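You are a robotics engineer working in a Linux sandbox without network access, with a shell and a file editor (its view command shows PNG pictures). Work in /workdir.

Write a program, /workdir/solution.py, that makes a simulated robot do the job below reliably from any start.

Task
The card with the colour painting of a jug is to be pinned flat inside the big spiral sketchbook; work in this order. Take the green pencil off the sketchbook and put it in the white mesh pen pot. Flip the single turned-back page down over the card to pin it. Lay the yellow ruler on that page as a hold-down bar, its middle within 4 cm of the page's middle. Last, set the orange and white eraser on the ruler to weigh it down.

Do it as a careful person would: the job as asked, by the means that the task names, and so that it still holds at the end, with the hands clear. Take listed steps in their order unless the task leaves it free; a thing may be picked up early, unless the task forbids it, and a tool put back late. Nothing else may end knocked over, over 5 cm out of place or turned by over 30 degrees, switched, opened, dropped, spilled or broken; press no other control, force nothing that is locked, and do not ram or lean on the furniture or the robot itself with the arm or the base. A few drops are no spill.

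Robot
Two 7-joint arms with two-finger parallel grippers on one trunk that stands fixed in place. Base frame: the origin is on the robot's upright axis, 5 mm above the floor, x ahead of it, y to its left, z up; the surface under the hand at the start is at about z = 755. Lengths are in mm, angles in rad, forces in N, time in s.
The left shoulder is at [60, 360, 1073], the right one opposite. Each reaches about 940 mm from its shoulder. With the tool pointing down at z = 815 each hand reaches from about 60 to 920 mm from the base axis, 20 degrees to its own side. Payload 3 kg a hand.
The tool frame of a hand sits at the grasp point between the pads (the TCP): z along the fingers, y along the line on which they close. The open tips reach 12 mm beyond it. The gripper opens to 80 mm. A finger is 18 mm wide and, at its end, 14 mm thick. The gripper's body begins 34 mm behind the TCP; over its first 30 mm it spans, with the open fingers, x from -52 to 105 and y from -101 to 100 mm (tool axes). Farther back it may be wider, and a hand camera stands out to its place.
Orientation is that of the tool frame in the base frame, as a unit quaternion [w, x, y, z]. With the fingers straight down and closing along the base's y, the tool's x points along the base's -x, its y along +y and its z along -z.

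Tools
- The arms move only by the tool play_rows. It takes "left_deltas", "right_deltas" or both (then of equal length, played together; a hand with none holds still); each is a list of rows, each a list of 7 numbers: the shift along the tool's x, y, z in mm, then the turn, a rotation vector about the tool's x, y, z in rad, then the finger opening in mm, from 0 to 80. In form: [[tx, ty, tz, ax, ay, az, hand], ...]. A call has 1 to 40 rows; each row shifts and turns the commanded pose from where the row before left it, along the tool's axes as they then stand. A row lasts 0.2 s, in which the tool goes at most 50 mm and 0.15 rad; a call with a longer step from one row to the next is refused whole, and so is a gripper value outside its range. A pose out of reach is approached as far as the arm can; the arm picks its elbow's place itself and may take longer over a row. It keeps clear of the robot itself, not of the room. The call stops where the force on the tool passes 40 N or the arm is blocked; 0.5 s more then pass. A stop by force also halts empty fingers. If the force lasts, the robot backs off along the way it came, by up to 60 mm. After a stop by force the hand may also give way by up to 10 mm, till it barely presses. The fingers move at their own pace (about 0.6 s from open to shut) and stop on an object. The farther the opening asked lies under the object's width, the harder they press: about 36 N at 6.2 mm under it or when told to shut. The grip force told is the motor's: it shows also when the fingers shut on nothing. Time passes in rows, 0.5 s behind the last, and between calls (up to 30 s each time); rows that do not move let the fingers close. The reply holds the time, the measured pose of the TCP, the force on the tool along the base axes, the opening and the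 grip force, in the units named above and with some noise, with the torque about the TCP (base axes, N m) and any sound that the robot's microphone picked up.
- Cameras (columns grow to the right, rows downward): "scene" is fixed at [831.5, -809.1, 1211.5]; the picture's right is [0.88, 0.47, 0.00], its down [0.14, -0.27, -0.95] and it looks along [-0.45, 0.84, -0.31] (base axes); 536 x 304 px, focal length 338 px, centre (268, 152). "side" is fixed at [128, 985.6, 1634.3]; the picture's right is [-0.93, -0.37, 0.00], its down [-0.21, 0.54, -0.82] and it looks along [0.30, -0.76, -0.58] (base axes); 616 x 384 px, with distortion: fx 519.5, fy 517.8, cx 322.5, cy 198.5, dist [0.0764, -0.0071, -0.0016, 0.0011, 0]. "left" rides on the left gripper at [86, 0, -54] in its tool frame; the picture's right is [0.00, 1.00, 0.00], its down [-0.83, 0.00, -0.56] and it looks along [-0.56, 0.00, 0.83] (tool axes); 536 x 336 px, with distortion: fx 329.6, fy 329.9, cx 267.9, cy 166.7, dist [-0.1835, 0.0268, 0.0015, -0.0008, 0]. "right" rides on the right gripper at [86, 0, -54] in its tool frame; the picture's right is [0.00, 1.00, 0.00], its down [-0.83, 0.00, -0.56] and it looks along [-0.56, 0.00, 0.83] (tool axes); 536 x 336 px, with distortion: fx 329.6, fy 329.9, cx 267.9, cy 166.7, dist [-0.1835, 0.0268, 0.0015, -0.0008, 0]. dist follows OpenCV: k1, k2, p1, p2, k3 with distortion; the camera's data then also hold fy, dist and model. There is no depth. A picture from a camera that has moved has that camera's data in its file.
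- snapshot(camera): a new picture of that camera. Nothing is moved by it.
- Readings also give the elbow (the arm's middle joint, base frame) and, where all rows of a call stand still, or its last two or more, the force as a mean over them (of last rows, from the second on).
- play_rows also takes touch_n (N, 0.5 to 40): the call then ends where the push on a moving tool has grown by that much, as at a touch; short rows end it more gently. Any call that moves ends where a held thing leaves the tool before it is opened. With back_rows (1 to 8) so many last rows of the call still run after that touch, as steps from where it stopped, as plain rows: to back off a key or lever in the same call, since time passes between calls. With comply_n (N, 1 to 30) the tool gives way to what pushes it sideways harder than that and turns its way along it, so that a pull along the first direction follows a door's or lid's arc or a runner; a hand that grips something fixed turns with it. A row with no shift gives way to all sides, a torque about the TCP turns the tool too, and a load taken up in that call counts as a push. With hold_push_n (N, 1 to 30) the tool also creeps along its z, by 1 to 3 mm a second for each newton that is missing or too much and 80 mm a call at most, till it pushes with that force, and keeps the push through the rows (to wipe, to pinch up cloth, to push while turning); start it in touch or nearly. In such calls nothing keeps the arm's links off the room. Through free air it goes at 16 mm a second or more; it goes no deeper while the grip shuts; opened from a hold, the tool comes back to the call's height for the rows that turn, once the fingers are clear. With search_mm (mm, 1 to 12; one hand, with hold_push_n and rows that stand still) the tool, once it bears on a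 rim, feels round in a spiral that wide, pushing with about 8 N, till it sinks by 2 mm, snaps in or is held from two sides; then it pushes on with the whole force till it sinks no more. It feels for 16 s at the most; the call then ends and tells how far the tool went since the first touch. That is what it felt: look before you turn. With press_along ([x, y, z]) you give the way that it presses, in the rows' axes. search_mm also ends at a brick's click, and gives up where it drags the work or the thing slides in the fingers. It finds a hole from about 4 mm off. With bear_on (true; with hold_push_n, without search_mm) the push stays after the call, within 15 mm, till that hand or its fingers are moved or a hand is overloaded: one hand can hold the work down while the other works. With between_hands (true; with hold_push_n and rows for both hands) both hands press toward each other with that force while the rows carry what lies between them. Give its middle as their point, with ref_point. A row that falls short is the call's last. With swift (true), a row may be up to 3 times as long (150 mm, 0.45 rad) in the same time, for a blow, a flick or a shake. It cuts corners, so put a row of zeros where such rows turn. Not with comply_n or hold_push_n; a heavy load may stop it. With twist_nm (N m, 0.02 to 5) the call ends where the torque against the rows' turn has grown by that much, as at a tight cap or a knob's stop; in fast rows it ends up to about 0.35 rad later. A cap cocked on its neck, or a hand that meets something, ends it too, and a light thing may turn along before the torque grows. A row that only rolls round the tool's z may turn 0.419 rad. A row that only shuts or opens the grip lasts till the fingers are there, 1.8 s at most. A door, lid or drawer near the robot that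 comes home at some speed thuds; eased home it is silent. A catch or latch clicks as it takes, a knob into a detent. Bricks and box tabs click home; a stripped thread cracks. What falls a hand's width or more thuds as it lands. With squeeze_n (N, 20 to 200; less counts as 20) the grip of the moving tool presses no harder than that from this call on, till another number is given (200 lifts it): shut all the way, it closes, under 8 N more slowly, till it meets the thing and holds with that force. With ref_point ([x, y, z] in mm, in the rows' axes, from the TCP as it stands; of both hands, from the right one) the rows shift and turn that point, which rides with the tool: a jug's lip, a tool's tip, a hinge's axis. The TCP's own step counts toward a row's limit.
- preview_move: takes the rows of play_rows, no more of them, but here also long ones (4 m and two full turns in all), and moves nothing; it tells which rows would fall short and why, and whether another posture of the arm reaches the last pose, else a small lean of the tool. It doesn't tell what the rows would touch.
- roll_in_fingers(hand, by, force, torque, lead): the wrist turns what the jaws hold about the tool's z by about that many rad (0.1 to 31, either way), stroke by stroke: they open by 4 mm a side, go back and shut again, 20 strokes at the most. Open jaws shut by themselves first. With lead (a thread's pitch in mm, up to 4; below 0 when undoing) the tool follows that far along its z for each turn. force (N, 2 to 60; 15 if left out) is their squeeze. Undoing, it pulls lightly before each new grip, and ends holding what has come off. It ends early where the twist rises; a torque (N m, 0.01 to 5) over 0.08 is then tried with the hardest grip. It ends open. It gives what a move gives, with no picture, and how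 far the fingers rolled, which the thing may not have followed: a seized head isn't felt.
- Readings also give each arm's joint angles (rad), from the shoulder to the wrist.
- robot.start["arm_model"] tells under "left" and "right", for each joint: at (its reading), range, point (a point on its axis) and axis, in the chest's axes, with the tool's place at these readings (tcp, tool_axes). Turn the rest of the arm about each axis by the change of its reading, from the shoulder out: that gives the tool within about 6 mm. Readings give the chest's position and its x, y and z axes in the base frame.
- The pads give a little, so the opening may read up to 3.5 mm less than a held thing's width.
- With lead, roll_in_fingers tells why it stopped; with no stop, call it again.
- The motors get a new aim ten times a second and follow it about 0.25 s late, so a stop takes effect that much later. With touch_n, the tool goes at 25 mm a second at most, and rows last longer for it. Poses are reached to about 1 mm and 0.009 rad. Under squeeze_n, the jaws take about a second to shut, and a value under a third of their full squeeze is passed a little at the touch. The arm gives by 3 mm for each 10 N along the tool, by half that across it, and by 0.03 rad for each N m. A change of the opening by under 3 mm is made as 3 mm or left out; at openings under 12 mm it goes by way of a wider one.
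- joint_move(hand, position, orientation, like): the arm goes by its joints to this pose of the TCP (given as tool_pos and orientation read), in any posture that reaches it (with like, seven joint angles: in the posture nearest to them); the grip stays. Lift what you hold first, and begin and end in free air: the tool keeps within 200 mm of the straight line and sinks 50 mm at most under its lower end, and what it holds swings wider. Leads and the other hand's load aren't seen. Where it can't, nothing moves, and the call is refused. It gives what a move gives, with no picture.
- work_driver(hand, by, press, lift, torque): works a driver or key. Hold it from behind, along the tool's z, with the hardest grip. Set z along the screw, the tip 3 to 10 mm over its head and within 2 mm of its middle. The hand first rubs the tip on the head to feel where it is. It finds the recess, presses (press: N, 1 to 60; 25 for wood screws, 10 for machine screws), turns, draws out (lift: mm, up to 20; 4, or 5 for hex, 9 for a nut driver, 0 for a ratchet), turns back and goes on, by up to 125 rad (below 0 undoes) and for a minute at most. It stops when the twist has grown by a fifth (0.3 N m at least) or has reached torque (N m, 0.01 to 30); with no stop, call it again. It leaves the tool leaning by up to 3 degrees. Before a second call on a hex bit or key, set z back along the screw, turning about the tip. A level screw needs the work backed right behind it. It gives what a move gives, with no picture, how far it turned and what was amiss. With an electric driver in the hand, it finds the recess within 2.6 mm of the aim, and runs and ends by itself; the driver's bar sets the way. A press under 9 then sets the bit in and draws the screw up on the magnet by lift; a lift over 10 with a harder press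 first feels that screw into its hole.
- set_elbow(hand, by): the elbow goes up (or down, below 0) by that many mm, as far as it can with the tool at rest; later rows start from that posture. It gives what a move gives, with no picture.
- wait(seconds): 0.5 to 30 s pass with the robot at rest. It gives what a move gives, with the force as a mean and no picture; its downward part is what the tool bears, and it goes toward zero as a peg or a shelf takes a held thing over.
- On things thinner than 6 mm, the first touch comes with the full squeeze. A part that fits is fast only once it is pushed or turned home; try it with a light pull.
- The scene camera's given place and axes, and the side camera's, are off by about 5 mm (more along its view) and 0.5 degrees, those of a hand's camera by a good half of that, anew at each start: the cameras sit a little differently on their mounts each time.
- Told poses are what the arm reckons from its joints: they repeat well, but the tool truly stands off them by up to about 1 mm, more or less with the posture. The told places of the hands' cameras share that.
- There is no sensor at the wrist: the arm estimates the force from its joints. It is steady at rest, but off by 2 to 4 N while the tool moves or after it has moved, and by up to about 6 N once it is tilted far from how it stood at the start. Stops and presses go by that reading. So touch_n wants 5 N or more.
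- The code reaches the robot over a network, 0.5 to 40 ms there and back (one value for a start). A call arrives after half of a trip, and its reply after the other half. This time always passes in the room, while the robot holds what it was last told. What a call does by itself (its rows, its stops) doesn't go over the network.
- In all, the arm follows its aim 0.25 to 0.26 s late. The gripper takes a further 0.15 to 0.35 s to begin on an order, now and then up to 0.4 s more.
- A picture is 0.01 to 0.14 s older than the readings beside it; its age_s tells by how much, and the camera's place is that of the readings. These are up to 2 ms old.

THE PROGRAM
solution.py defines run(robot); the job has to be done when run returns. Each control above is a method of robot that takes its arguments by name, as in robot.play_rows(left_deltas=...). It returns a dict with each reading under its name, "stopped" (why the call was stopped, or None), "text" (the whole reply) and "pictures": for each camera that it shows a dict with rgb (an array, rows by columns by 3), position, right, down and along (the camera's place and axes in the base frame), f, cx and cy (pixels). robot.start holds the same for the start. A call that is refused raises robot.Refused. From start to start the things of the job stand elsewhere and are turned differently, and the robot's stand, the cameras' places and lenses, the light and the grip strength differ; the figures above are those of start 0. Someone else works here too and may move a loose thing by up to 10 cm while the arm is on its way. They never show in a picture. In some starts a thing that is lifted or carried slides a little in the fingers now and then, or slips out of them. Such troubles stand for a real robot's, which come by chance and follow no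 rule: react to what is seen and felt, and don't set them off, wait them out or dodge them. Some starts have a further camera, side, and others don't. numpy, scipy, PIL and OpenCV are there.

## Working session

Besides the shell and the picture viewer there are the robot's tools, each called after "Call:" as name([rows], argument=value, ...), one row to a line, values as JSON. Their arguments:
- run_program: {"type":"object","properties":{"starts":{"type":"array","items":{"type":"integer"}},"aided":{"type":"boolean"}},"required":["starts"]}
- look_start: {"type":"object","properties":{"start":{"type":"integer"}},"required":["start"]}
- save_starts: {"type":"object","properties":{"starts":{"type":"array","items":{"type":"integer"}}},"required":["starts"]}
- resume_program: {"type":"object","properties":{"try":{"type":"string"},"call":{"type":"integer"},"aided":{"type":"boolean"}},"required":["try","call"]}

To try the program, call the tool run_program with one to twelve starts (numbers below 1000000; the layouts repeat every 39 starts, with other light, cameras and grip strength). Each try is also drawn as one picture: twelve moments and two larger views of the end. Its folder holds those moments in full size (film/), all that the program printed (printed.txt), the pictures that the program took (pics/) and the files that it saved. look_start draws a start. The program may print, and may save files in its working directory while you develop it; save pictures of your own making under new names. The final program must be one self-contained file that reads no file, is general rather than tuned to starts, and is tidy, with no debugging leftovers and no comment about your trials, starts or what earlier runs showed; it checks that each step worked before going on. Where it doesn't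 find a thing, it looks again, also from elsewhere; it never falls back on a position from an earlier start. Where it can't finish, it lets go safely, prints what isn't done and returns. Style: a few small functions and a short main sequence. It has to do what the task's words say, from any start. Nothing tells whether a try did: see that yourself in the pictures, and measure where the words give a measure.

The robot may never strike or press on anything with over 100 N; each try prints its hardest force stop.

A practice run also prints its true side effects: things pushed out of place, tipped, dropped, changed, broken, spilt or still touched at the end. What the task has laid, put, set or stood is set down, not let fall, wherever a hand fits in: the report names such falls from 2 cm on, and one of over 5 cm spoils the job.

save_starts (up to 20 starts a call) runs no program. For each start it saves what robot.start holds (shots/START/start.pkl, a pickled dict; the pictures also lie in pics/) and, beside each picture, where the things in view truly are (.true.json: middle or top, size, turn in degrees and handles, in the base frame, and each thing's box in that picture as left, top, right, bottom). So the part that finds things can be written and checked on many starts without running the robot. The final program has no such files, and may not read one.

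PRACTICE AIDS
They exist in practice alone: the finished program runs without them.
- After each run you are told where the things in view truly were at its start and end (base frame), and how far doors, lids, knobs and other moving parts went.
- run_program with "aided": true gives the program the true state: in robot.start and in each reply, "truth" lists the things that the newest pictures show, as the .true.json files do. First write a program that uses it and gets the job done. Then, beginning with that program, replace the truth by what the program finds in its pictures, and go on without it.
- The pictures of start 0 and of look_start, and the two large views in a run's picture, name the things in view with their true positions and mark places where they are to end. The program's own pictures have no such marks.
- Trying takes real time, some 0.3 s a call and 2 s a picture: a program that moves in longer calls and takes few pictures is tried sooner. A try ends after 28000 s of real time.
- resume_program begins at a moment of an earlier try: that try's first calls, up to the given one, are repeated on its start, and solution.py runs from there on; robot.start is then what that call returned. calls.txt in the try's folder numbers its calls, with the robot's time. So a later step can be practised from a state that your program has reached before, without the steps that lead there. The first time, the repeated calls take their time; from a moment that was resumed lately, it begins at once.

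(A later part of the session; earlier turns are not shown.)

```bash
cd /workdir && ls && cat src/a_head.py src/b_vision.py
```

```text
out
pics
runs
shots
solution.py
src
start0
tools
"""Pin the jug card in the sketchbook: pencil into the pot, page down, ruler on it, eraser on top.

Lengths are in mm and angles in degrees. A pose is [x, y, z, yaw, pitch, roll]: with all angles
zero the fingers point down, pitch swings them ahead and roll swings them to the left.
"""
from collections import namedtuple
from itertools import product

import cv2
import numpy as np
from scipy.ndimage import map_coordinates
from scipy.optimize import minimize
from scipy.spatial.transform import Rotation

UP = np.array([0.0, 0.0, 1.0])
FINGERS_DOWN = np.diag([-1.0, 1.0, -1.0])
TIP, PAD_THICKNESS = 12.0, 9.3                # the tips end that far beyond the TCP
CAMERA, SIGHT = np.array([86.0, 0.0, -54.0]), np.array([-0.5, 0.0, 0.866])
HAND = np.array([[[-33, -103, -150], [33, 103, -34]],     # boxes in the tool frame: body,
                 [[-52, -22, -100], [110, 22, -34]],      # camera with its mount,
                 [[-48, -48, -290], [48, 48, -100]]])     # wrist
TABLE_ABOUT = 755.0                           # only for the first looks; the height is measured
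TRAVEL_HEIGHT = TABLE_ABOUT + 230
LOOKOUTS = [(470, 360), (470, 0), (720, 360), (720, 0), (470, 660), (470, -250)]   # ahead, outward
PAGE_WIDTH, PAGE_LENGTH = 230.0, 305.0
BOOK_HEIGHT, SPIRAL_RADIUS = 13.0, 9.7
ATTEMPTS = 10

Bar = namedtuple("Bar", "centre yaw length width")
Book = namedtuple("Book", "centre yaw angle")             # on the table under the spiral's middle
Vessel = namedtuple("Vessel", "name radius foot_radius height centre")
Thing = namedtuple("Thing", "name length width height tinge looks grips")
Grip = namedtuple("Grip", "turn offset pitch opening width")


class Failed(Exception):
    """An attempt at a step did not work."""


# ---------------------------------------------------------------- the things

def green(r, g, b):
    return (g - np.maximum(r, b)) / (g + 20) * 2.5


def yellow(r, g, b):
    return (g - b - np.abs(r - g)) / 140


def orange(r, g, b):
    return np.minimum(r - g, 2 * (g - b)) / 120


def warm(r, g, b):
    return (r - b) / 160


def very_warm(r, g, b):
    return np.float32(r - b > 80)


def bright(r, g, b):
    return r / 255


# A look is a colour with the length and width of the patch that the thing shows in it.
# Looks and grips are listed best first.
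PENCIL = Thing("pencil", 172, 7.5, 7.5, green, [(green, 136, 7.5)], [Grip(0, 65, -20, 26, 7.5)])
RULER = Thing("ruler", 312, 34, 3, warm, [(bright, 312, 34), (yellow, 312, 34)],
              [Grip(0, offset, 0, opening, 34)
               for offset in (0, 25, -25, 50, -50, 80, -80) for opening in (56, 44)])
ERASER = Thing("eraser", 62, 22, 12, very_warm,
               [(bright, 63, 23), (orange, 38, 23), (bright, 63, 15), (orange, 38, 15)],
               [Grip(0, 0, 0, 44, 22), Grip(90, 0, 0, 80, 62), Grip(0, 0, 0, 32, 22)])
POT = Vessel("pen pot", 40, 39, 98, None)
CUP = Vessel("rinse cup", 35, 27, 75, None)


# ---------------------------------------------------------------- geometry

def heading(yaw):
    return np.array([np.cos(np.radians(yaw)), np.sin(np.radians(yaw)), 0.0])


def bearing(vector):
    return np.degrees(np.arctan2(vector[1], vector[0]))


def wrap(angle, period=360):
    return (angle + period / 2) % period - period / 2


def span(vector):
    return np.hypot(vector[0], vector[1])


def ring(radius, count=24):
    return np.array([radius * heading(360 * i / count) for i in range(count)])


def grid(reach, step, rise=0):
    return np.array(list(product(*(np.arange(-r, r + 0.1, step) for r in (reach, reach, rise)))))


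def pose(point, yaw=0.0, pitch=0.0, roll=0.0):
    return np.array([*point, yaw, pitch, roll], float)


def axes(p):
    return Rotation.from_euler("ZYX", [p[3], -p[4], p[5]], degrees=True).as_matrix() @ FINGERS_DOWN


def in_room(p, tool_points):
    return p[:3] + tool_points @ axes(p).T


def in_tool(p, points):
    return (points - p[:3]) @ axes(p)


def shifted(p, by):
    return p + np.r_[by, 0, 0, 0]


def at_height(p, z):
    return np.r_[p[:2], z, p[3:]]


def placing(tool_point, point, *angles):
    """The pose that brings a point of the tool frame to a point of the room."""
    p = pose(point, *angles)
    return shifted(p, -axes(p) @ tool_point)


def viewing(point, distance, yaw=0.0, pitch=-16.0):
    """The pose whose camera looks at the point from that distance, past the fingers."""
    return placing(CAMERA + distance * SIGHT, point, yaw, pitch)


def steps(way, step, turn):
    """Poses along the way, at most step and turn apart."""
    out = [way[0]]
    for a, b in zip(way, way[1:]):
        n = int(max(np.linalg.norm((b - a)[:3]) / step, np.abs(b - a)[3:].sum() / turn)) + 1
        out.extend(np.linspace(a, b, n + 1)[1:])
    return out


def on_page(book, along=0.0, out=PAGE_WIDTH / 2, angle=0.0):
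    """Points of a page that stands at the angle, given along the spiral and out from it."""
    c, s, _ = heading(angle)
    side = heading(book.yaw + 90)
    root = book.centre + SPIRAL_RADIUS * UP + (BOOK_HEIGHT - SPIRAL_RADIUS) * (c * UP - s * side)
    return (root + np.multiply.outer(along, heading(book.yaw))
            + np.multiply.outer(out, c * side + s * UP))


def ground(book, point):
    """The point under this one, on the spiral, the book or the table."""
    along, out = ((point - book.centre) @ heading(book.yaw + turn) for turn in (0, 90))
    over_book = abs(along) < PAGE_LENGTH / 2 and -SPIRAL_RADIUS < out < PAGE_WIDTH
    height = BOOK_HEIGHT if out > SPIRAL_RADIUS else 2 * SPIRAL_RADIUS
    return at_height(point, book.centre[2] + over_book * height)


# ---------------------------------------------------------------- seeing

class View:
    """A hand camera's picture, read by points of the room. What is not seen reads as NaN."""

    def __init__(self, picture, eye):
        self.data, self.eye, self.rgb = picture, eye, picture["rgb"].astype(np.float32)

    def pixels(self, points):
        d = self.data
        x, y, z = np.moveaxis((points - self.eye) @ np.c_[d["right"], d["down"], d["along"]], -1, 0)
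        z = np.maximum(z, np.hypot(x, y) / 1.6 + 1e-6)
        x, y = x / z, y / z
        k1, k2, p1, p2, k3 = d.get("dist", np.zeros(5))
        r = x * x + y * y
        u = x * k + 2 * p1 * x * y + p2 * (r + 2 * x * x)
        v = y * k + 2 * p2 * x * y + p1 * (r + 2 * y * y)
        return d["cx"] + d["f"] * u, d["cy"] + d.get("fy", d["f"]) * v

    def hide(self, corners):
        hull = cv2.convexHull(np.int32(np.c_[self.pixels(corners)]))
        cv2.fillConvexPoly(self.rgb, hull, (np.nan,) * 3)

    def grey(self, points):
        u, v = self.pixels(points)
        return map_coordinates(self.rgb[..., 1], [v, u], order=1, cval=np.nan)

    def plan(self, middle, reach, grain):
        """Red, green and blue on the level plane round middle, columns along x; unseen is -1."""
        ticks = np.arange(-reach, reach, grain)
        u, v = np.float32(self.pixels(middle + np.dstack(np.meshgrid(ticks, ticks, [0]))))
        flat = cv2.remap(self.rgb, u, v, cv2.INTER_LINEAR, borderValue=(np.nan,) * 3)
        return np.moveaxis(np.nan_to_num(flat, nan=-1), -1, 0)


def patches(view, colour, tinge, middle, reach):
    """Oblong patches with the tinge on a level plane, at every threshold of the colour.

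    Gives each as a bar, and whether all of its outline is in sight.
    """
    grain = np.clip(reach / 300, 0.7, 1.4)
    channels = view.plan(middle, reach, grain)
    strength, tinges = cv2.GaussianBlur(colour(*channels), (0, 0), 0.8 / grain), tinge(*channels)
    brush = cv2.getStructuringElement(cv2.MORPH_ELLIPSE, (int(3.9 / grain) | 1,) * 2)
    unseen = cv2.dilate(np.uint8(channels[0] < 0), brush, iterations=2)
    for level in np.arange(0.06, 1, 0.07):
        mask = cv2.morphologyEx(np.uint8(strength > level), cv2.MORPH_OPEN, brush)
        for outline in cv2.findContours(mask, cv2.RETR_LIST, cv2.CHAIN_APPROX_SIMPLE)[0]:
            centre, (a, b), angle = cv2.minAreaRect(outline)
            if max(a, b) * grain < 25 or -cv2.contourArea(outline, True) <= 0.6 * a * b:
                continue
            inside = cv2.drawContours(0 * mask, [outline], 0, 1, -1)
            if cv2.mean(tinges, inside)[0] > 0.12:
                yield (Bar(middle + np.r_[np.array(centre) * grain - reach, 0], angle + 90 * (b > a),
                           max(a, b) * grain, min(a, b) * grain), not (inside & unseen).any())


def typical(bars):
    """The median of the largest group of bars that lie at one place."""
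    group = max(([b for b in bars if span(b.centre - a.centre) < 8] for a in bars), key=len)
    yaw = group[0].yaw
    group = [b._replace(yaw=yaw + wrap(b.yaw - yaw, 180)) for b in group]
    return Bar(*(np.median(values, axis=0) for values in zip(*group)))


def find_bar(view, thing, near, reach):
    """The thing, seen whole and lying on the level of near, by the middle of its underside."""
    rise = thing.height / 2 * UP
    for colour, length, width in thing.looks:
        bars = [bar._replace(centre=bar.centre - rise)
                for bar, whole in patches(view, colour, thing.tinge, near + rise, reach)
                if whole and abs(bar.length - length) < 6 + 0.05 * length
                and abs(bar.width - width) < 3 + 0.12 * width]
        if bars:
            return typical(bars)
    return None


def sidestep(view, thing, before, ahead=None):
    """The small shift across its length from where a thing was seen to where a part of it is now.

    With ahead, the end that points that way must be in its place too.
    """
    across, middle = heading(before.yaw + 90), before.centre + thing.height / 2 * UP
    for colour, length, width in thing.looks:
        bars = [bar for bar, _ in patches(view, colour, thing.tinge, middle, thing.length / 2 + 40)
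                if bar.length > length / 6 and abs(bar.width - width) < 3 + 0.25 * width
                and abs(wrap(bar.yaw - before.yaw, 180)) < 10
                and abs((bar.centre - middle) @ across) < 8
                and (ahead is None or abs((bar.centre - middle) @ ahead + (bar.length - length) / 2) < 18)]
        if bars:
            return (min(bars, key=lambda bar: abs(bar.width - width)).centre - middle) @ across * across
    raise Failed(f"the {thing.name} is no longer where it was seen")


def edge_match(view, points, darkward, gap, enough):
    """Mean drop in brightness across an outline, from 0 to 1; what is not seen counts a little."""
    drops = view.grey(points - gap * darkward) - view.grey(points + gap * darkward)
    return np.nan_to_num(np.tanh(np.maximum(drops, 0) / enough), nan=0.3).mean(axis=-1)


def fit_outline(view, outline, guesses, shifts, freedom, gaps, enough):
    """Try each guess at each shift, then refine the best. Gives its values and their match.

    outline(values) gives points and the way to their darker side; values[:3] is its place.
    """
    tries = []
    for guess in guesses:
        points, darkward = outline(guess)
        match = edge_match(view, points + shifts[:, None], darkward, gaps[0], enough)
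        tries.append((match.max(), *(guess[:3] + shifts[match.argmax()]), *guess[3:]))
    values, free = np.array(max(tries)[1:]), np.diag(freedom)[np.nonzero(freedom)]
    for gap in gaps:
        simplex = np.eye(len(free) + 1, len(free), -1) * gap / 2
        values = values + minimize(
            lambda change: -edge_match(view, *outline(values + change @ free), gap, 255),
            simplex[0], method="Nelder-Mead",
            options={"initial_simplex": simplex, "xatol": 0.1, "fatol": 1e-3}).x @ free
    return values, edge_match(view, *outline(values), gaps[0], enough)


def book_outline(values):
    book = Book(values[:3], *values[3:])
    share = np.linspace(0.08, 0.94, 9)
    along, out, end = (share - 0.5) * PAGE_LENGTH, share * PAGE_WIDTH, PAGE_LENGTH / 2
    edges = [(along, PAGE_WIDTH, 0, 1), (end, out, 1, 0), (-end, out, -1, 0)]
    sides = [(*edge, 0) for edge in edges]
    sides += [(*edge, book.angle) for edge in edges] if book.angle else [(along, 0, 0, -1, 0)]
    points = np.vstack([on_page(book, a, o, angle) for a, o, _, _, angle in sides])
    beyond = np.vstack([on_page(book, a + da, o + do, angle) for a, o, da, do, angle in sides])
    return points, beyond - points


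def find_book(view, near, reach):
    """The sketchbook, with its page turned back or down, by the edges of the white paper."""
    fits = [fit_outline(view, book_outline,
                        [np.r_[near, rest] for rest in product(range(-24, 25, 6), angles)],
                        grid(min(reach, 320), 16), [1, 1, 1, 0.3, 0.5 * any(angles)],
                        (16, 8, 4, 2), 50) for angles in ([135, 150, 165], [0])]
    values, match = fits[0] if fits[0][1] > fits[1][1] - 0.1 else fits[1]
    return Book(values[:3], *values[3:]) if match > 0.75 else None


def find_vessel(view, vessel, near, reach):
    """A light, round vessel that stands on the level of near, by its rim and its foot."""
    def outline(foot):
        rim = foot + vessel.height * UP
        return (np.vstack([rim + ring(vessel.radius), rim + ring(vessel.radius - 3.5, 12),
                           foot + ring(vessel.foot_radius, 12)]),
                np.vstack([ring(1), -ring(1, 12), ring(1, 12)]))

    shifts = grid(reach, 3)
    shifts = np.vstack([[0, 0, 0], shifts[view.grey(near + shifts) > 50]])
    foot, match = fit_outline(view, outline, [near], shifts, [1, 1, 0], (2.5, 1.2), 20)
    return vessel._replace(centre=foot) if match > 0.58 else None


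def find_mount_error(view, hand, opening):
    """How far a hand's camera sits off its told place, from its dark pads before white paper."""
    edge = [((9, y, TIP), (0, 0, -1)) for y in (1.5, 3.5, 5.5, 7.5)]
    edge += [((9, PAD_THICKNESS, z), (0, -1, 0)) for z in (0, 3, 6, 9)]
    points, darkward = (np.array(column, float) for column in zip(*edge))
    points[:, 1] += opening / 2
    points, darkward = (np.vstack([a, a * [1, -1, 1]]) @ axes(hand).T for a in (points, darkward))
    seen, match = fit_outline(view, lambda at: (at + points, darkward), [hand[:3]],
                              grid(15, 1.5, 15), [1, 1, 1], (1.2, 0.6, 0.3), 45)
    return -in_tool(hand, seen) if match > 0.8 else None
```

```bash
cd /workdir && cat src/c_motion.py
```

```text
# ---------------------------------------------------------------- moving

class Arm:
    """One arm. Rows count from the commanded pose, aim; pose is the measured one."""

    def __init__(self, robot, side, outward):
        self.robot, self.side, self.outward = robot, side, outward
        self.shoulder = np.array([60, 360 * outward, TABLE_ABOUT])
        self.opening, self.mount_error = 80, np.zeros(3)
        self.trail = []                       # the way since the grasp, while something is held
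        self.read(robot.start)
        self.aim = self.pose

    def wrist_yaw(self, yaw):
        """The same direction, counted within the wrist's range."""
        return wrap(yaw + 45 * self.outward) - 45 * self.outward

    def read(self, reply):
        turn = Rotation.from_quat(np.roll(reply[self.side + "_orientation"], -1)).as_matrix()
        yaw, pitch, roll = Rotation.from_matrix(turn @ FINGERS_DOWN).as_euler("ZYX", degrees=True)
        self.pose = pose(reply[self.side + "_tool_pos"], self.wrist_yaw(yaw), -pitch, roll)
        self.width = reply[self.side + "_grip_width"]

    def rows(self, path):
        rows = [[*in_tool(a, b[:3]), *Rotation.from_matrix(axes(a).T @ axes(b)).as_rotvec(),
                 self.opening] for a, b in zip(path, path[1:])]
        return {self.side + "_deltas": np.array(rows).tolist()}

    def reaches(self, way):
        rows = self.rows(steps([self.aim, *way], 150, 30))
        return "fall short" not in self.robot.preview_move(**rows)["text"]

    def play(self, way, step=40, **options):
        """Go along the way. Gives why the hand did not get through, or None."""
        path = steps([self.aim, *way], step, 7)
        for first in range(0, len(path) - 1, 40):
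            part = path[first:first + 41]
            reply = self.robot.play_rows(**self.rows(part), **options)
            self.read(reply)
            if self.trail:
                self.trail += part[1:np.linalg.norm(part - self.pose, axis=1).argmin() + 1]
            if reply["stopped"] or "out of reach" in reply["text"]:
                self.aim = self.pose
                return reply["stopped"] or "out of reach"
            self.aim = part[-1]
        return None

    def move(self, way, step=40):
        trouble = self.play(way, step)
        if trouble:
            raise Failed(trouble)

    def route(self, goal):
        """Up, across and down to the goal."""
        return [at_height(p, max(p[2], TRAVEL_HEIGHT)) for p in (self.aim, goal)] + [goal]

    def travel(self, goal, opening=80):
        """Go over everything to above the goal, or as near to that as the arm gets."""
        up, across, _ = self.route(goal)
        if up[2] > self.aim[2] + 10:
            self.play([up])
        if np.abs(across - self.aim).max() > 1 or opening != self.opening:
            self.opening = opening
            self.play([across])

    def park(self):
        self.travel(pose([340, 640 * self.outward, TRAVEL_HEIGHT + 160], 45 * self.outward))

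    def view(self, with_fingers=False):
        self.read(self.robot.wait(seconds=0.5))
        picture = self.robot.snapshot(camera=self.side)["pictures"][self.side]
        view = View(picture, picture["position"] + axes(self.pose) @ self.mount_error)
        profile = [(-1, 14), (16, 14), (-1, -14), (18, -6), (34, -34)]
        for side in () if with_fingers else (-1, 1):
            view.hide(in_room(self.pose, np.array([(x, side * (self.width / 2 + y), z)
                                                   for x in (-11, 11) for y, z in profile])))
        return view

    def look(self, viewpoint):
        self.travel(viewpoint)
        return self.view()

    def touch_down(self, goal, gap=0.4):
        """Feel straight down for the surface near the goal and end just clear of it."""
        for _ in range(5):
            before = self.pose[2]
            stop = self.play([shifted(goal, -12 * UP)], 2, touch_n=6)
            if "force" not in (stop or ""):
                raise Failed(stop or "nothing was felt under the hand")
            if not goal[2] + 2 < self.pose[2] < before - 1:
                break
        rest = at_height(goal, self.pose[2] + gap)
        self.move([shifted(rest, UP)])
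        self.move([rest])

    def grip(self, width):
        self.opening = 0
        self.move([self.aim])
        if not width / 2 - 1 < self.width < width + 3:
            raise Failed("the fingers did not close on the thing")
        self.trail = [self.aim]

    def release(self, room=22):
        self.opening, self.trail = min(self.width + room, 80), []
        self.play([self.aim])

    def let_go(self):
        """Put back what the hand still holds, then lift it clear."""
        if self.trail and self.width > 3:
            self.play(self.trail[::-1], 25)
        if not self.opening:
            self.release()
        self.travel(self.aim, self.opening)


class Desk:
    """The two arms and what they have found out so far."""

    def __init__(self, robot):
        self.robot = robot
        self.left, self.right = self.arms = Arm(robot, "left", 1), Arm(robot, "right", -1)
        self.book, self.table = None, TABLE_ABOUT
        self.seen, self.tall = {}, {}         # by name: the last sighting; points to keep clear of
        for arm in self.arms:
            self.keep_clear(arm.side, arm.shoulder, 120, 150)

    def keep_clear(self, name, foot, radius, height):
        self.tall[name] = np.vstack([foot + z * UP + ring(radius) for z in range(height, 0, -25)])

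    def make_room(self, arm):
        (self.right if arm is self.left else self.left).park()

    def set_level(self, table):
        self.table = table
        self.book = self.book._replace(centre=at_height(self.book.centre, table))

    def crowding(self, way, boxes=HAND):
        """A cost that grows as boxes of the tool frame pass near to tall things on the way."""
        points = np.vstack(list(self.tall.values()))[:, None]
        middle, half = boxes.mean(axis=1), np.ptp(boxes, axis=1) / 2
        gaps = np.array([(np.abs(in_tool(p, points) - middle) - half).max(axis=-1).min()
                         for p in steps(way, 20, 7)])
        return np.sum(np.maximum(30 - gaps, 0) ** 3) / 100

    def search(self, arm, name, find, distance):
        """Look where the thing was last seen, then all over the table; measure it from close by."""
        self.make_room(arm)
        looks = [(self.seen[name].centre, distance)] if name in self.seen else []
        looks += [(np.array([x, y * arm.outward, self.table]), 520) for x, y in LOOKOUTS]
        for yaw, (place, away) in product((0, -50 * arm.outward), looks):
            for _ in range(3):
                found = find(arm.look(viewing(place, away, yaw)), place, 1.2 * away - 190)
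                if not found:
                    break
                if away == distance and span(found.centre - place) < 30:
                    self.seen[name] = found
                    return found
                place, away = found.centre, distance
        raise Failed(f"the {name} is nowhere to be seen")

    def locate(self, arm, thing):
        return self.search(arm, thing.name, lambda view, near, reach: find_bar(
            view, thing, ground(self.book, near), reach), max(320, thing.length + 120))

    def locate_vessel(self, arm, vessel):
        foot = self.search(arm, vessel.name, lambda view, near, reach: find_vessel(
            view, vessel, at_height(near, self.table), reach), 400).centre
        self.keep_clear(vessel.name, foot, vessel.radius, vessel.height)
        return foot

    def locate_book(self, arm):
        self.book = self.search(arm, "sketchbook", find_book, 520)
        self.set_level(self.table)
        return self.book


def first_in_reach(arm, ways):
    for way in ways[:12]:
        if arm.reaches(way):
            return way
    raise Failed("no way is in reach")


def pick_up(desk, arm, thing):
    """Find the thing and shut the fingers on it. Gives the middle of its underside in the hand."""
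    bar = desk.locate(arm, thing)
    options = []
    for (rank, grip), flip in product(enumerate(thing.grips), (0, 180)):
        yaw = arm.wrist_yaw(bar.yaw + grip.turn + flip)
        spot = ground(desk.book, bar.centre + grip.offset * heading(yaw))
        grasp = placing([9 * np.sign(grip.pitch), 0, TIP], spot, yaw, grip.pitch)
        soles = in_room(grasp, grid(1, 0.25) * [11, grip.opening / 2 + 17, 0] + TIP * UP)
        uneven = np.ptp([ground(desk.book, sole)[2] for sole in soles]) > 1
        cost = desk.crowding([grasp]) + 100 * uneven + 3 * rank + abs(yaw + 45 * arm.outward) / 30
        options.append((cost, grasp, grip))
    for _, grasp, grip in sorted(options, key=lambda option: option[0]):
        if arm.reaches(arm.route(grasp)):
            arm.travel(grasp, grip.opening)
            arm.move(arm.route(shifted(grasp, max(40, thing.length / 4 - grip.offset / 2) * UP))[1:])
            arm.move([shifted(arm.aim, sidestep(arm.view(), thing, bar, heading(grasp[3] + grip.turn)))])
            arm.touch_down(at_height(arm.aim, grasp[2]), thing.height / 10)
            arm.grip(grip.width)
            return bar._replace(centre=in_tool(grasp, at_height(bar.centre, spot[2])), yaw=grip.turn)
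    raise Failed(f"the {thing.name} is out of reach")


def carry(desk, arm, thing, held, point, yaw):
    """Take the held thing to above the point, low and round tall things. Gives its pose to rest."""
    corner = np.r_[np.abs(Rotation.from_euler("z", held.yaw, degrees=True).apply(
        [thing.length / 2, thing.width / 2, 0]))[:2], 20]
    boxes = np.vstack([HAND, [held.centre - 20 * UP + [-corner, corner]]])
    level = desk.table + held.centre[2]
    options = []
    for flip, height in product((0, 180), (36, 170)):
        start = at_height(arm.aim, level + height)
        goal = placing(held.centre, point, arm.wrist_yaw(yaw + held.yaw + flip))
        end = at_height(goal, start[2])
        detours = product(grid(210, 70), (-0.5, 0, 0.5)) if height < 50 else [(0 * UP, 0)]
        for aside, lead in detours:
            via = (start + end) / 2 + pose(aside, lead * (end - start)[3])
            way = [start, via, end]
            cost = desk.crowding(way, boxes) + len(steps(way, 10, 4)) + 15 * height
            options.append((cost + abs(lead), way + [goal]))
    way = first_in_reach(arm, [way for _, way in sorted(options, key=lambda option: option[0])])
    arm.move(way[:1], 15)
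    arm.move(way[1:-1], 30)
    return way[-1]
```

```bash
cd /workdir && cat src/d_steps.py; cat tools/dev.py tools/build.sh tools/log.py tools/sub.py
```

```text
# ---------------------------------------------------------------- the steps

def survey(desk):
    """Find the sketchbook, set both cameras right before its white page, and gauge its height."""
    book = desk.locate_book(desk.right)
    for arm in desk.arms[::-1]:
        desk.make_room(arm)
        for along in (40, 90, -10):
            behind_pads = CAMERA + 3.4 * ([9, 0, TIP] - CAMERA)
            arm.travel(placing(behind_pads, on_page(book, along, angle=book.angle), book.yaw, -20), 26)
            error = find_mount_error(arm.view(with_fingers=True), arm.pose, arm.opening)
            if error is not None:
                arm.mount_error += error
                break
    desk.locate_book(desk.left)
    desk.set_level(desk.seen["sketchbook"].centre[2])


def book_found(desk):
    return desk.book is not None


def ways_into_pot(arm, tip, pot):
    """Ways that stand the held pencil up over the pot and lower its tip to the floor, leaning."""
    reach = pot - arm.shoulder
    easiest = bearing(reach) - np.interp(span(reach), [330, 380, 450, 750, 880], [100, 75, 50, 40, 20])
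    ways = []
    for yaw in easiest + np.array([0, -15, 15, -30, 30, -45, 45]):
        over = placing(tip, pot + (POT.height + 27) * UP + 5 * heading(yaw), yaw, 50)
        inside = placing(tip, pot + 6 * UP - 17 * heading(yaw), yaw, 50)
        ways.append([at_height((arm.aim + over) / 2, over[2]), over, inside])
    return ways


def pot_is_at(desk, place):
    """Whether the pot still stands there, as the free right hand sees it from the side."""
    eye = np.clip(place + 450 * heading(-118), [340, -400, 0], [600, 40, 0]) + (desk.table + 340) * UP
    sight = place + POT.height * UP - eye
    pitch = np.degrees(np.arctan2(span(sight), -sight[2]) + np.arcsin(SIGHT[0]))
    pot = find_vessel(desk.right.look(placing(CAMERA, eye, bearing(sight), pitch)), POT, place, 150)
    if not pot:
        raise Failed("the pen pot is no longer where it was seen")
    if span(pot.centre - place) > 14:
        desk.seen[POT.name] = pot
    return span(pot.centre - place) <= 14


def pot_pencil(desk):
    arm = desk.left
    desk.locate_vessel(arm, POT)
    held = pick_up(desk, arm, PENCIL)
    middle = in_room(arm.pose, held.centre)
    desk.set_level(desk.table + middle[2] - ground(desk.book, arm.pose[:3])[2] - PENCIL.height / 10)
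    tip = in_tool(arm.pose, middle + PENCIL.height / 2 * UP - 81 * heading(arm.pose[3]))
    arm.move([shifted(arm.aim, 150 * UP)])
    for _ in range(4):
        pot = at_height(desk.seen[POT.name].centre, desk.table)
        *way, over, inside = first_in_reach(arm, ways_into_pot(arm, tip, pot))
        arm.move([*way, over])
        if pot_is_at(desk, pot):
            break
    else:
        raise Failed("the pen pot keeps moving")
    arm.move([0.15 * over + 0.85 * inside], 15)
    if not pot_is_at(desk, pot):
        raise Failed("the pen pot has moved")
    arm.play([inside], 3, touch_n=6)
    arm.release(34)
    arm.move([shifted(arm.aim, -50 * axes(arm.aim)[:, 2])])


def pencil_in_pot(desk):
    """Whether green shows through the pot's mouth. Also notes where the pencil sticks out."""
    mouth = desk.locate_vessel(desk.left, POT) + POT.height * UP
    y, x = np.subtract(np.nonzero(green(*desk.left.view().plan(mouth, 100, 1)) > 0.25), 100)
    if np.sum(np.hypot(x, y) < POT.radius - 4) < 80:
        return False
    at_rim = np.abs(np.hypot(x, y) - POT.radius) < 6
    lean = heading(bearing([x[at_rim].sum(), y[at_rim].sum()]))
    desk.keep_clear(PENCIL.name, mouth + 52 * lean, 18, 46)
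    return True


def fork(book, angle, along, opening):
    """The pose whose open fingers straddle the page's edge and bear it, rising or sinking."""
    edge = on_page(book, np.interp(angle, [40, 140], [along, -100]), PAGE_WIDTH, angle)
    bearer = np.interp(angle, [75, 105], [opening / 2, -opening / 2])
    depth = np.interp(angle, [3, 40, 110, 150], [13, 20, 20, 26])
    roll = np.interp(angle, [30, 90, 150], [-22, 0, 28])
    return placing([0, bearer, TIP - depth], edge, book.yaw, 0, roll)


def way_over_page(book, along, opening):
    """Above the page's edge, astride it, over with it, and out from under it."""
    arc = [fork(book, angle, along, opening) for angle in np.linspace(book.angle, 4, 13)]
    astride = shifted(arc[0], -16 * axes(arc[0])[:, 1])
    return [shifted(astride, -70 * axes(astride)[:, 2]), astride, *arc,
            shifted(arc[-1], 12 * axes(arc[-1])[:, 1])]


def turn_page(desk, opening=44):
    book = desk.locate_book(desk.right)
    if not book.angle:
        return
    ways = [way_over_page(book, along, opening) for along in (-110, -135, -60, 0, 60, 110, 135)]
    for way, arm in product(sorted(ways, key=desk.crowding)[:4], desk.arms[::-1]):
        desk.make_room(arm)
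        if arm.reaches(arm.route(way[0]) + way[1:]):
            arm.travel(way[0], opening)
            arm.move(arm.route(way[0])[1:] + way[1:-2], 20)
            arm.move(way[-2:-1], 6)
            arm.move(way[-1:], 1)
            return
    raise Failed("the page is out of reach")


def page_down(desk):
    """Whether the book looks shut and nothing painted shows on it."""
    book = desk.locate_book(desk.right)
    paper = desk.right.view().plan(on_page(book), 85, 1)[1]
    return not book.angle and np.percentile(paper / cv2.blur(paper + 1, (25, 25)), 0.5) > 0.75


def lay_ruler(desk):
    arm = desk.right
    desk.seen.setdefault(CUP.name, CUP._replace(centre=on_page(desk.book, out=-PAGE_WIDTH / 2)))
    desk.locate_vessel(arm, CUP)
    held = pick_up(desk, arm, RULER)
    arm.touch_down(carry(desk, arm, RULER, held, on_page(desk.book), desk.book.yaw), 0.2)
    arm.release()
    desk.seen[RULER.name] = held._replace(centre=on_page(desk.book))


def ruler_on_page(desk):
    book, ruler = desk.locate_book(desk.right), desk.locate(desk.right, RULER)
    return span(ruler.centre - on_page(book)) < 22 and abs(wrap(ruler.yaw - book.yaw, 180)) < 15


def set_eraser(desk):
    arm = desk.left
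    ruler = desk.locate(arm, RULER)
    if span(ruler.centre - on_page(desk.book)) > 32:
        complete(desk, lay_ruler, ruler_on_page)
        raise Failed("the ruler had to be laid again")
    desk.locate_vessel(arm, POT)
    held = pick_up(desk, arm, ERASER)
    rest = carry(desk, arm, ERASER, held, ruler.centre + RULER.height * UP, ruler.yaw)
    arm.move([shifted(arm.aim, sidestep(arm.view(), RULER, ruler))])
    arm.touch_down(at_height(arm.aim, rest[2]), 0.2)
    arm.release()
    desk.seen[ERASER.name] = held._replace(centre=ruler.centre)


def eraser_on_ruler(desk):
    eraser, ruler = desk.locate(desk.left, ERASER), desk.locate(desk.left, RULER)
    along, across = ((eraser.centre - ruler.centre) @ heading(ruler.yaw + turn) for turn in (0, 90))
    return abs(along) < 60 and abs(across) < 7 and span(ruler.centre - on_page(desk.book)) < 32


# ---------------------------------------------------------------- the job

def attempt(desk, action):
    """What the action gives, or None after letting go safely if it fails."""
    try:
        return action(desk)
    except (Failed, desk.robot.Refused) as reason:
        print(f"{action.__name__}: {reason}")
        for arm in desk.arms:
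            arm.let_go()
        return None


def complete(desk, action, check):
    for _ in range(ATTEMPTS):
        attempt(desk, action)
        if attempt(desk, check):
            return True
    return False


def run(robot):
    desk = Desk(robot)
    todo = [("find the sketchbook", survey, book_found),
            ("put the pencil in the pen pot", pot_pencil, pencil_in_pot),
            ("turn the page down over the card", turn_page, page_down),
            ("lay the ruler on the page", lay_ruler, ruler_on_page),
            ("set the eraser on the ruler", set_eraser, eraser_on_ruler)]
    while todo and complete(desk, *todo[0][1:]):
        todo.pop(0)
    for arm in desk.arms:
        arm.park()
    print("Not done: " + "; ".join(name for name, _, _ in todo) if todo else "Done.")


# ================= development wrapper (not part of the final program)
import pickle, sys, time
np.set_printoptions(precision=1, suppress=True, linewidth=200)
_N = [0]
def _who():
    f = sys._getframe(2); out = []
    while f:
        n = f.f_code.co_name
        if n == 'search': out.append(f.f_locals['name'].split()[-1])
        elif n in ('survey','pot_pencil','pencil_in_pot','turn_page','page_down','lay_ruler','ruler_on_page','set_eraser','eraser_on_ruler','pick_up','pot_is_at','carry','let_go','touch_down','park'): out.append(n)
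        f = f.f_back
    return '.'.join(out[::-1])
class _Robot:
    def __init__(s, r): s.r = r; s.n = 0
    def __getattr__(s, k):
        a = getattr(s.r, k)
        if k in ('start', 'Refused'): return a
        def f(**kw):
            s.rep = a(**kw); s.n += 1
            if k == 'preview_move' and 'fall short' in s.rep['text']: print('  ! preview', _who(), s.rep['text'][:160].replace('\n', ' '))
            if s.rep.get('heard'): print('  ! heard', s.rep['heard'], _who(), s.rep.get('time_s'))
            return s.rep
        return f
_play = Arm.play
def play(s, way, step=40, **o):
    r = _play(s, way, step, **o); rep = s.robot.rep
    why = '' if not r else ('touch' if 'force on the tool changed' in r else '  ! ' + ' | '.join(l for l in rep['text'].split('\n') if 'reach' in l or 'stopped' in l)[:200])
    print(f"{s.robot.n} t{rep['time_s']} {s.side[0]} {_who()} aim", way[-1], 'err', s.pose - way[-1], 'F', rep[s.side + '_force'], 'w', s.width, 'q', np.array(rep[s.side + '_joint angles']), 'el', round(rep[s.side + '_elbow'][2]), why)
    return r
Arm.play = play
_view = Arm.view
def view(s, with_fingers=False):
    v = _view(s, with_fingers); name = f'snap{_N[0]:02d}_{s.side}_{_who()}'; _N[0] += 1
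    pickle.dump({'pic': dict(v.data), 'eye': v.eye, 'pose': s.pose, 'w': s.width}, open(name + '.pkl', 'wb')); print('  ', name)
    return v
Arm.view = view
def _log(name):
    f = globals()[name]
    def g(*a, **k):
        t = time.process_time(); r = f(*a, **k)
        print('     ', name, np.array([x for x in a if isinstance(x, np.ndarray) and x.shape == (3,)]).ravel(), '->', r, '%.1fs' % (time.process_time() - t)); return r
    globals()[name] = g
for _n in ('find_bar', 'fit_outline', 'find_mount_error', 'sidestep'): _log(_n)
_run = run
def run(robot):
    try: _run(_Robot(robot))
    finally: print('\n' * 3000)
#!/bin/bash
cd /workdir; cat src/a_head.py src/b_vision.py src/c_motion.py src/d_steps.py > out/final.py
if [ "$1" = final ]; then cp out/final.py solution.py; else cat out/final.py tools/dev.py > solution.py; fi
python3 -c "import ast;ast.parse(open('/workdir/solution.py').read())"; wc -l out/final.py
import sys,re,itertools
for r in sys.argv[1:]:
    print('==',r); ev=[]
    for l in open(f'/workdir/runs/{r}/printed.txt'):
        l=l.rstrip()
        if l.startswith('   snap'):
            m=re.match(r'\s+snap(\d+)_\w+?_(.*)',l); ev.append(('s',m[2],m[1]))
        elif '  ! ' in l or re.match('[a-zA-Z]',l):
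            l=re.sub(r' F \[.*el \d+','',l); l=re.sub(r' +',' ',l).replace('out of reach, approached as far as the arm can','OOR').replace('; the commanded pose is now the measured one','')
            l=re.sub(r'(\d)\.\d?(?=[ \]])',r'\1',l); ev.append(('e',l[:190],0))
    seen={}; last=None; n=0
    for k,t,i in ev:
        if k=='s': last=i; n+=1; continue
        key=re.sub(r'[-\d. \[\]]+','',t); seen[key]=seen.get(key,0)+1
        if seen[key]<=2: print(f' [{last}]',t)
    print('  looks:',' '.join(f"{k.split('.')[0][:9]}.{k.split('.')[-1][:6]}@{g[0][2]}x{len(g)}" for k,g in ((k,list(g)) for k,g in itertools.groupby([e for e in ev if e[0]=='s'],lambda e:e[1])) if len(g)>3)[:200],'total',n,'repeats',[(k[:30],v) for k,v in seen.items() if v>2])
def sub(f,a,b):
    s=open(f).read(); assert a in s,(f,a); open(f,'w').write(s.replace(a,b))
def between(f,a,b,new):
    s=open(f).read(); i=s.index(a); j=s.index(b,i) if b else len(s); open(f,'w').write(s[:i]+new+s[j:])
A,B,C,D=('/workdir/src/'+n for n in('a_head.py','b_vision.py','c_motion.py','d_steps.py'))
```

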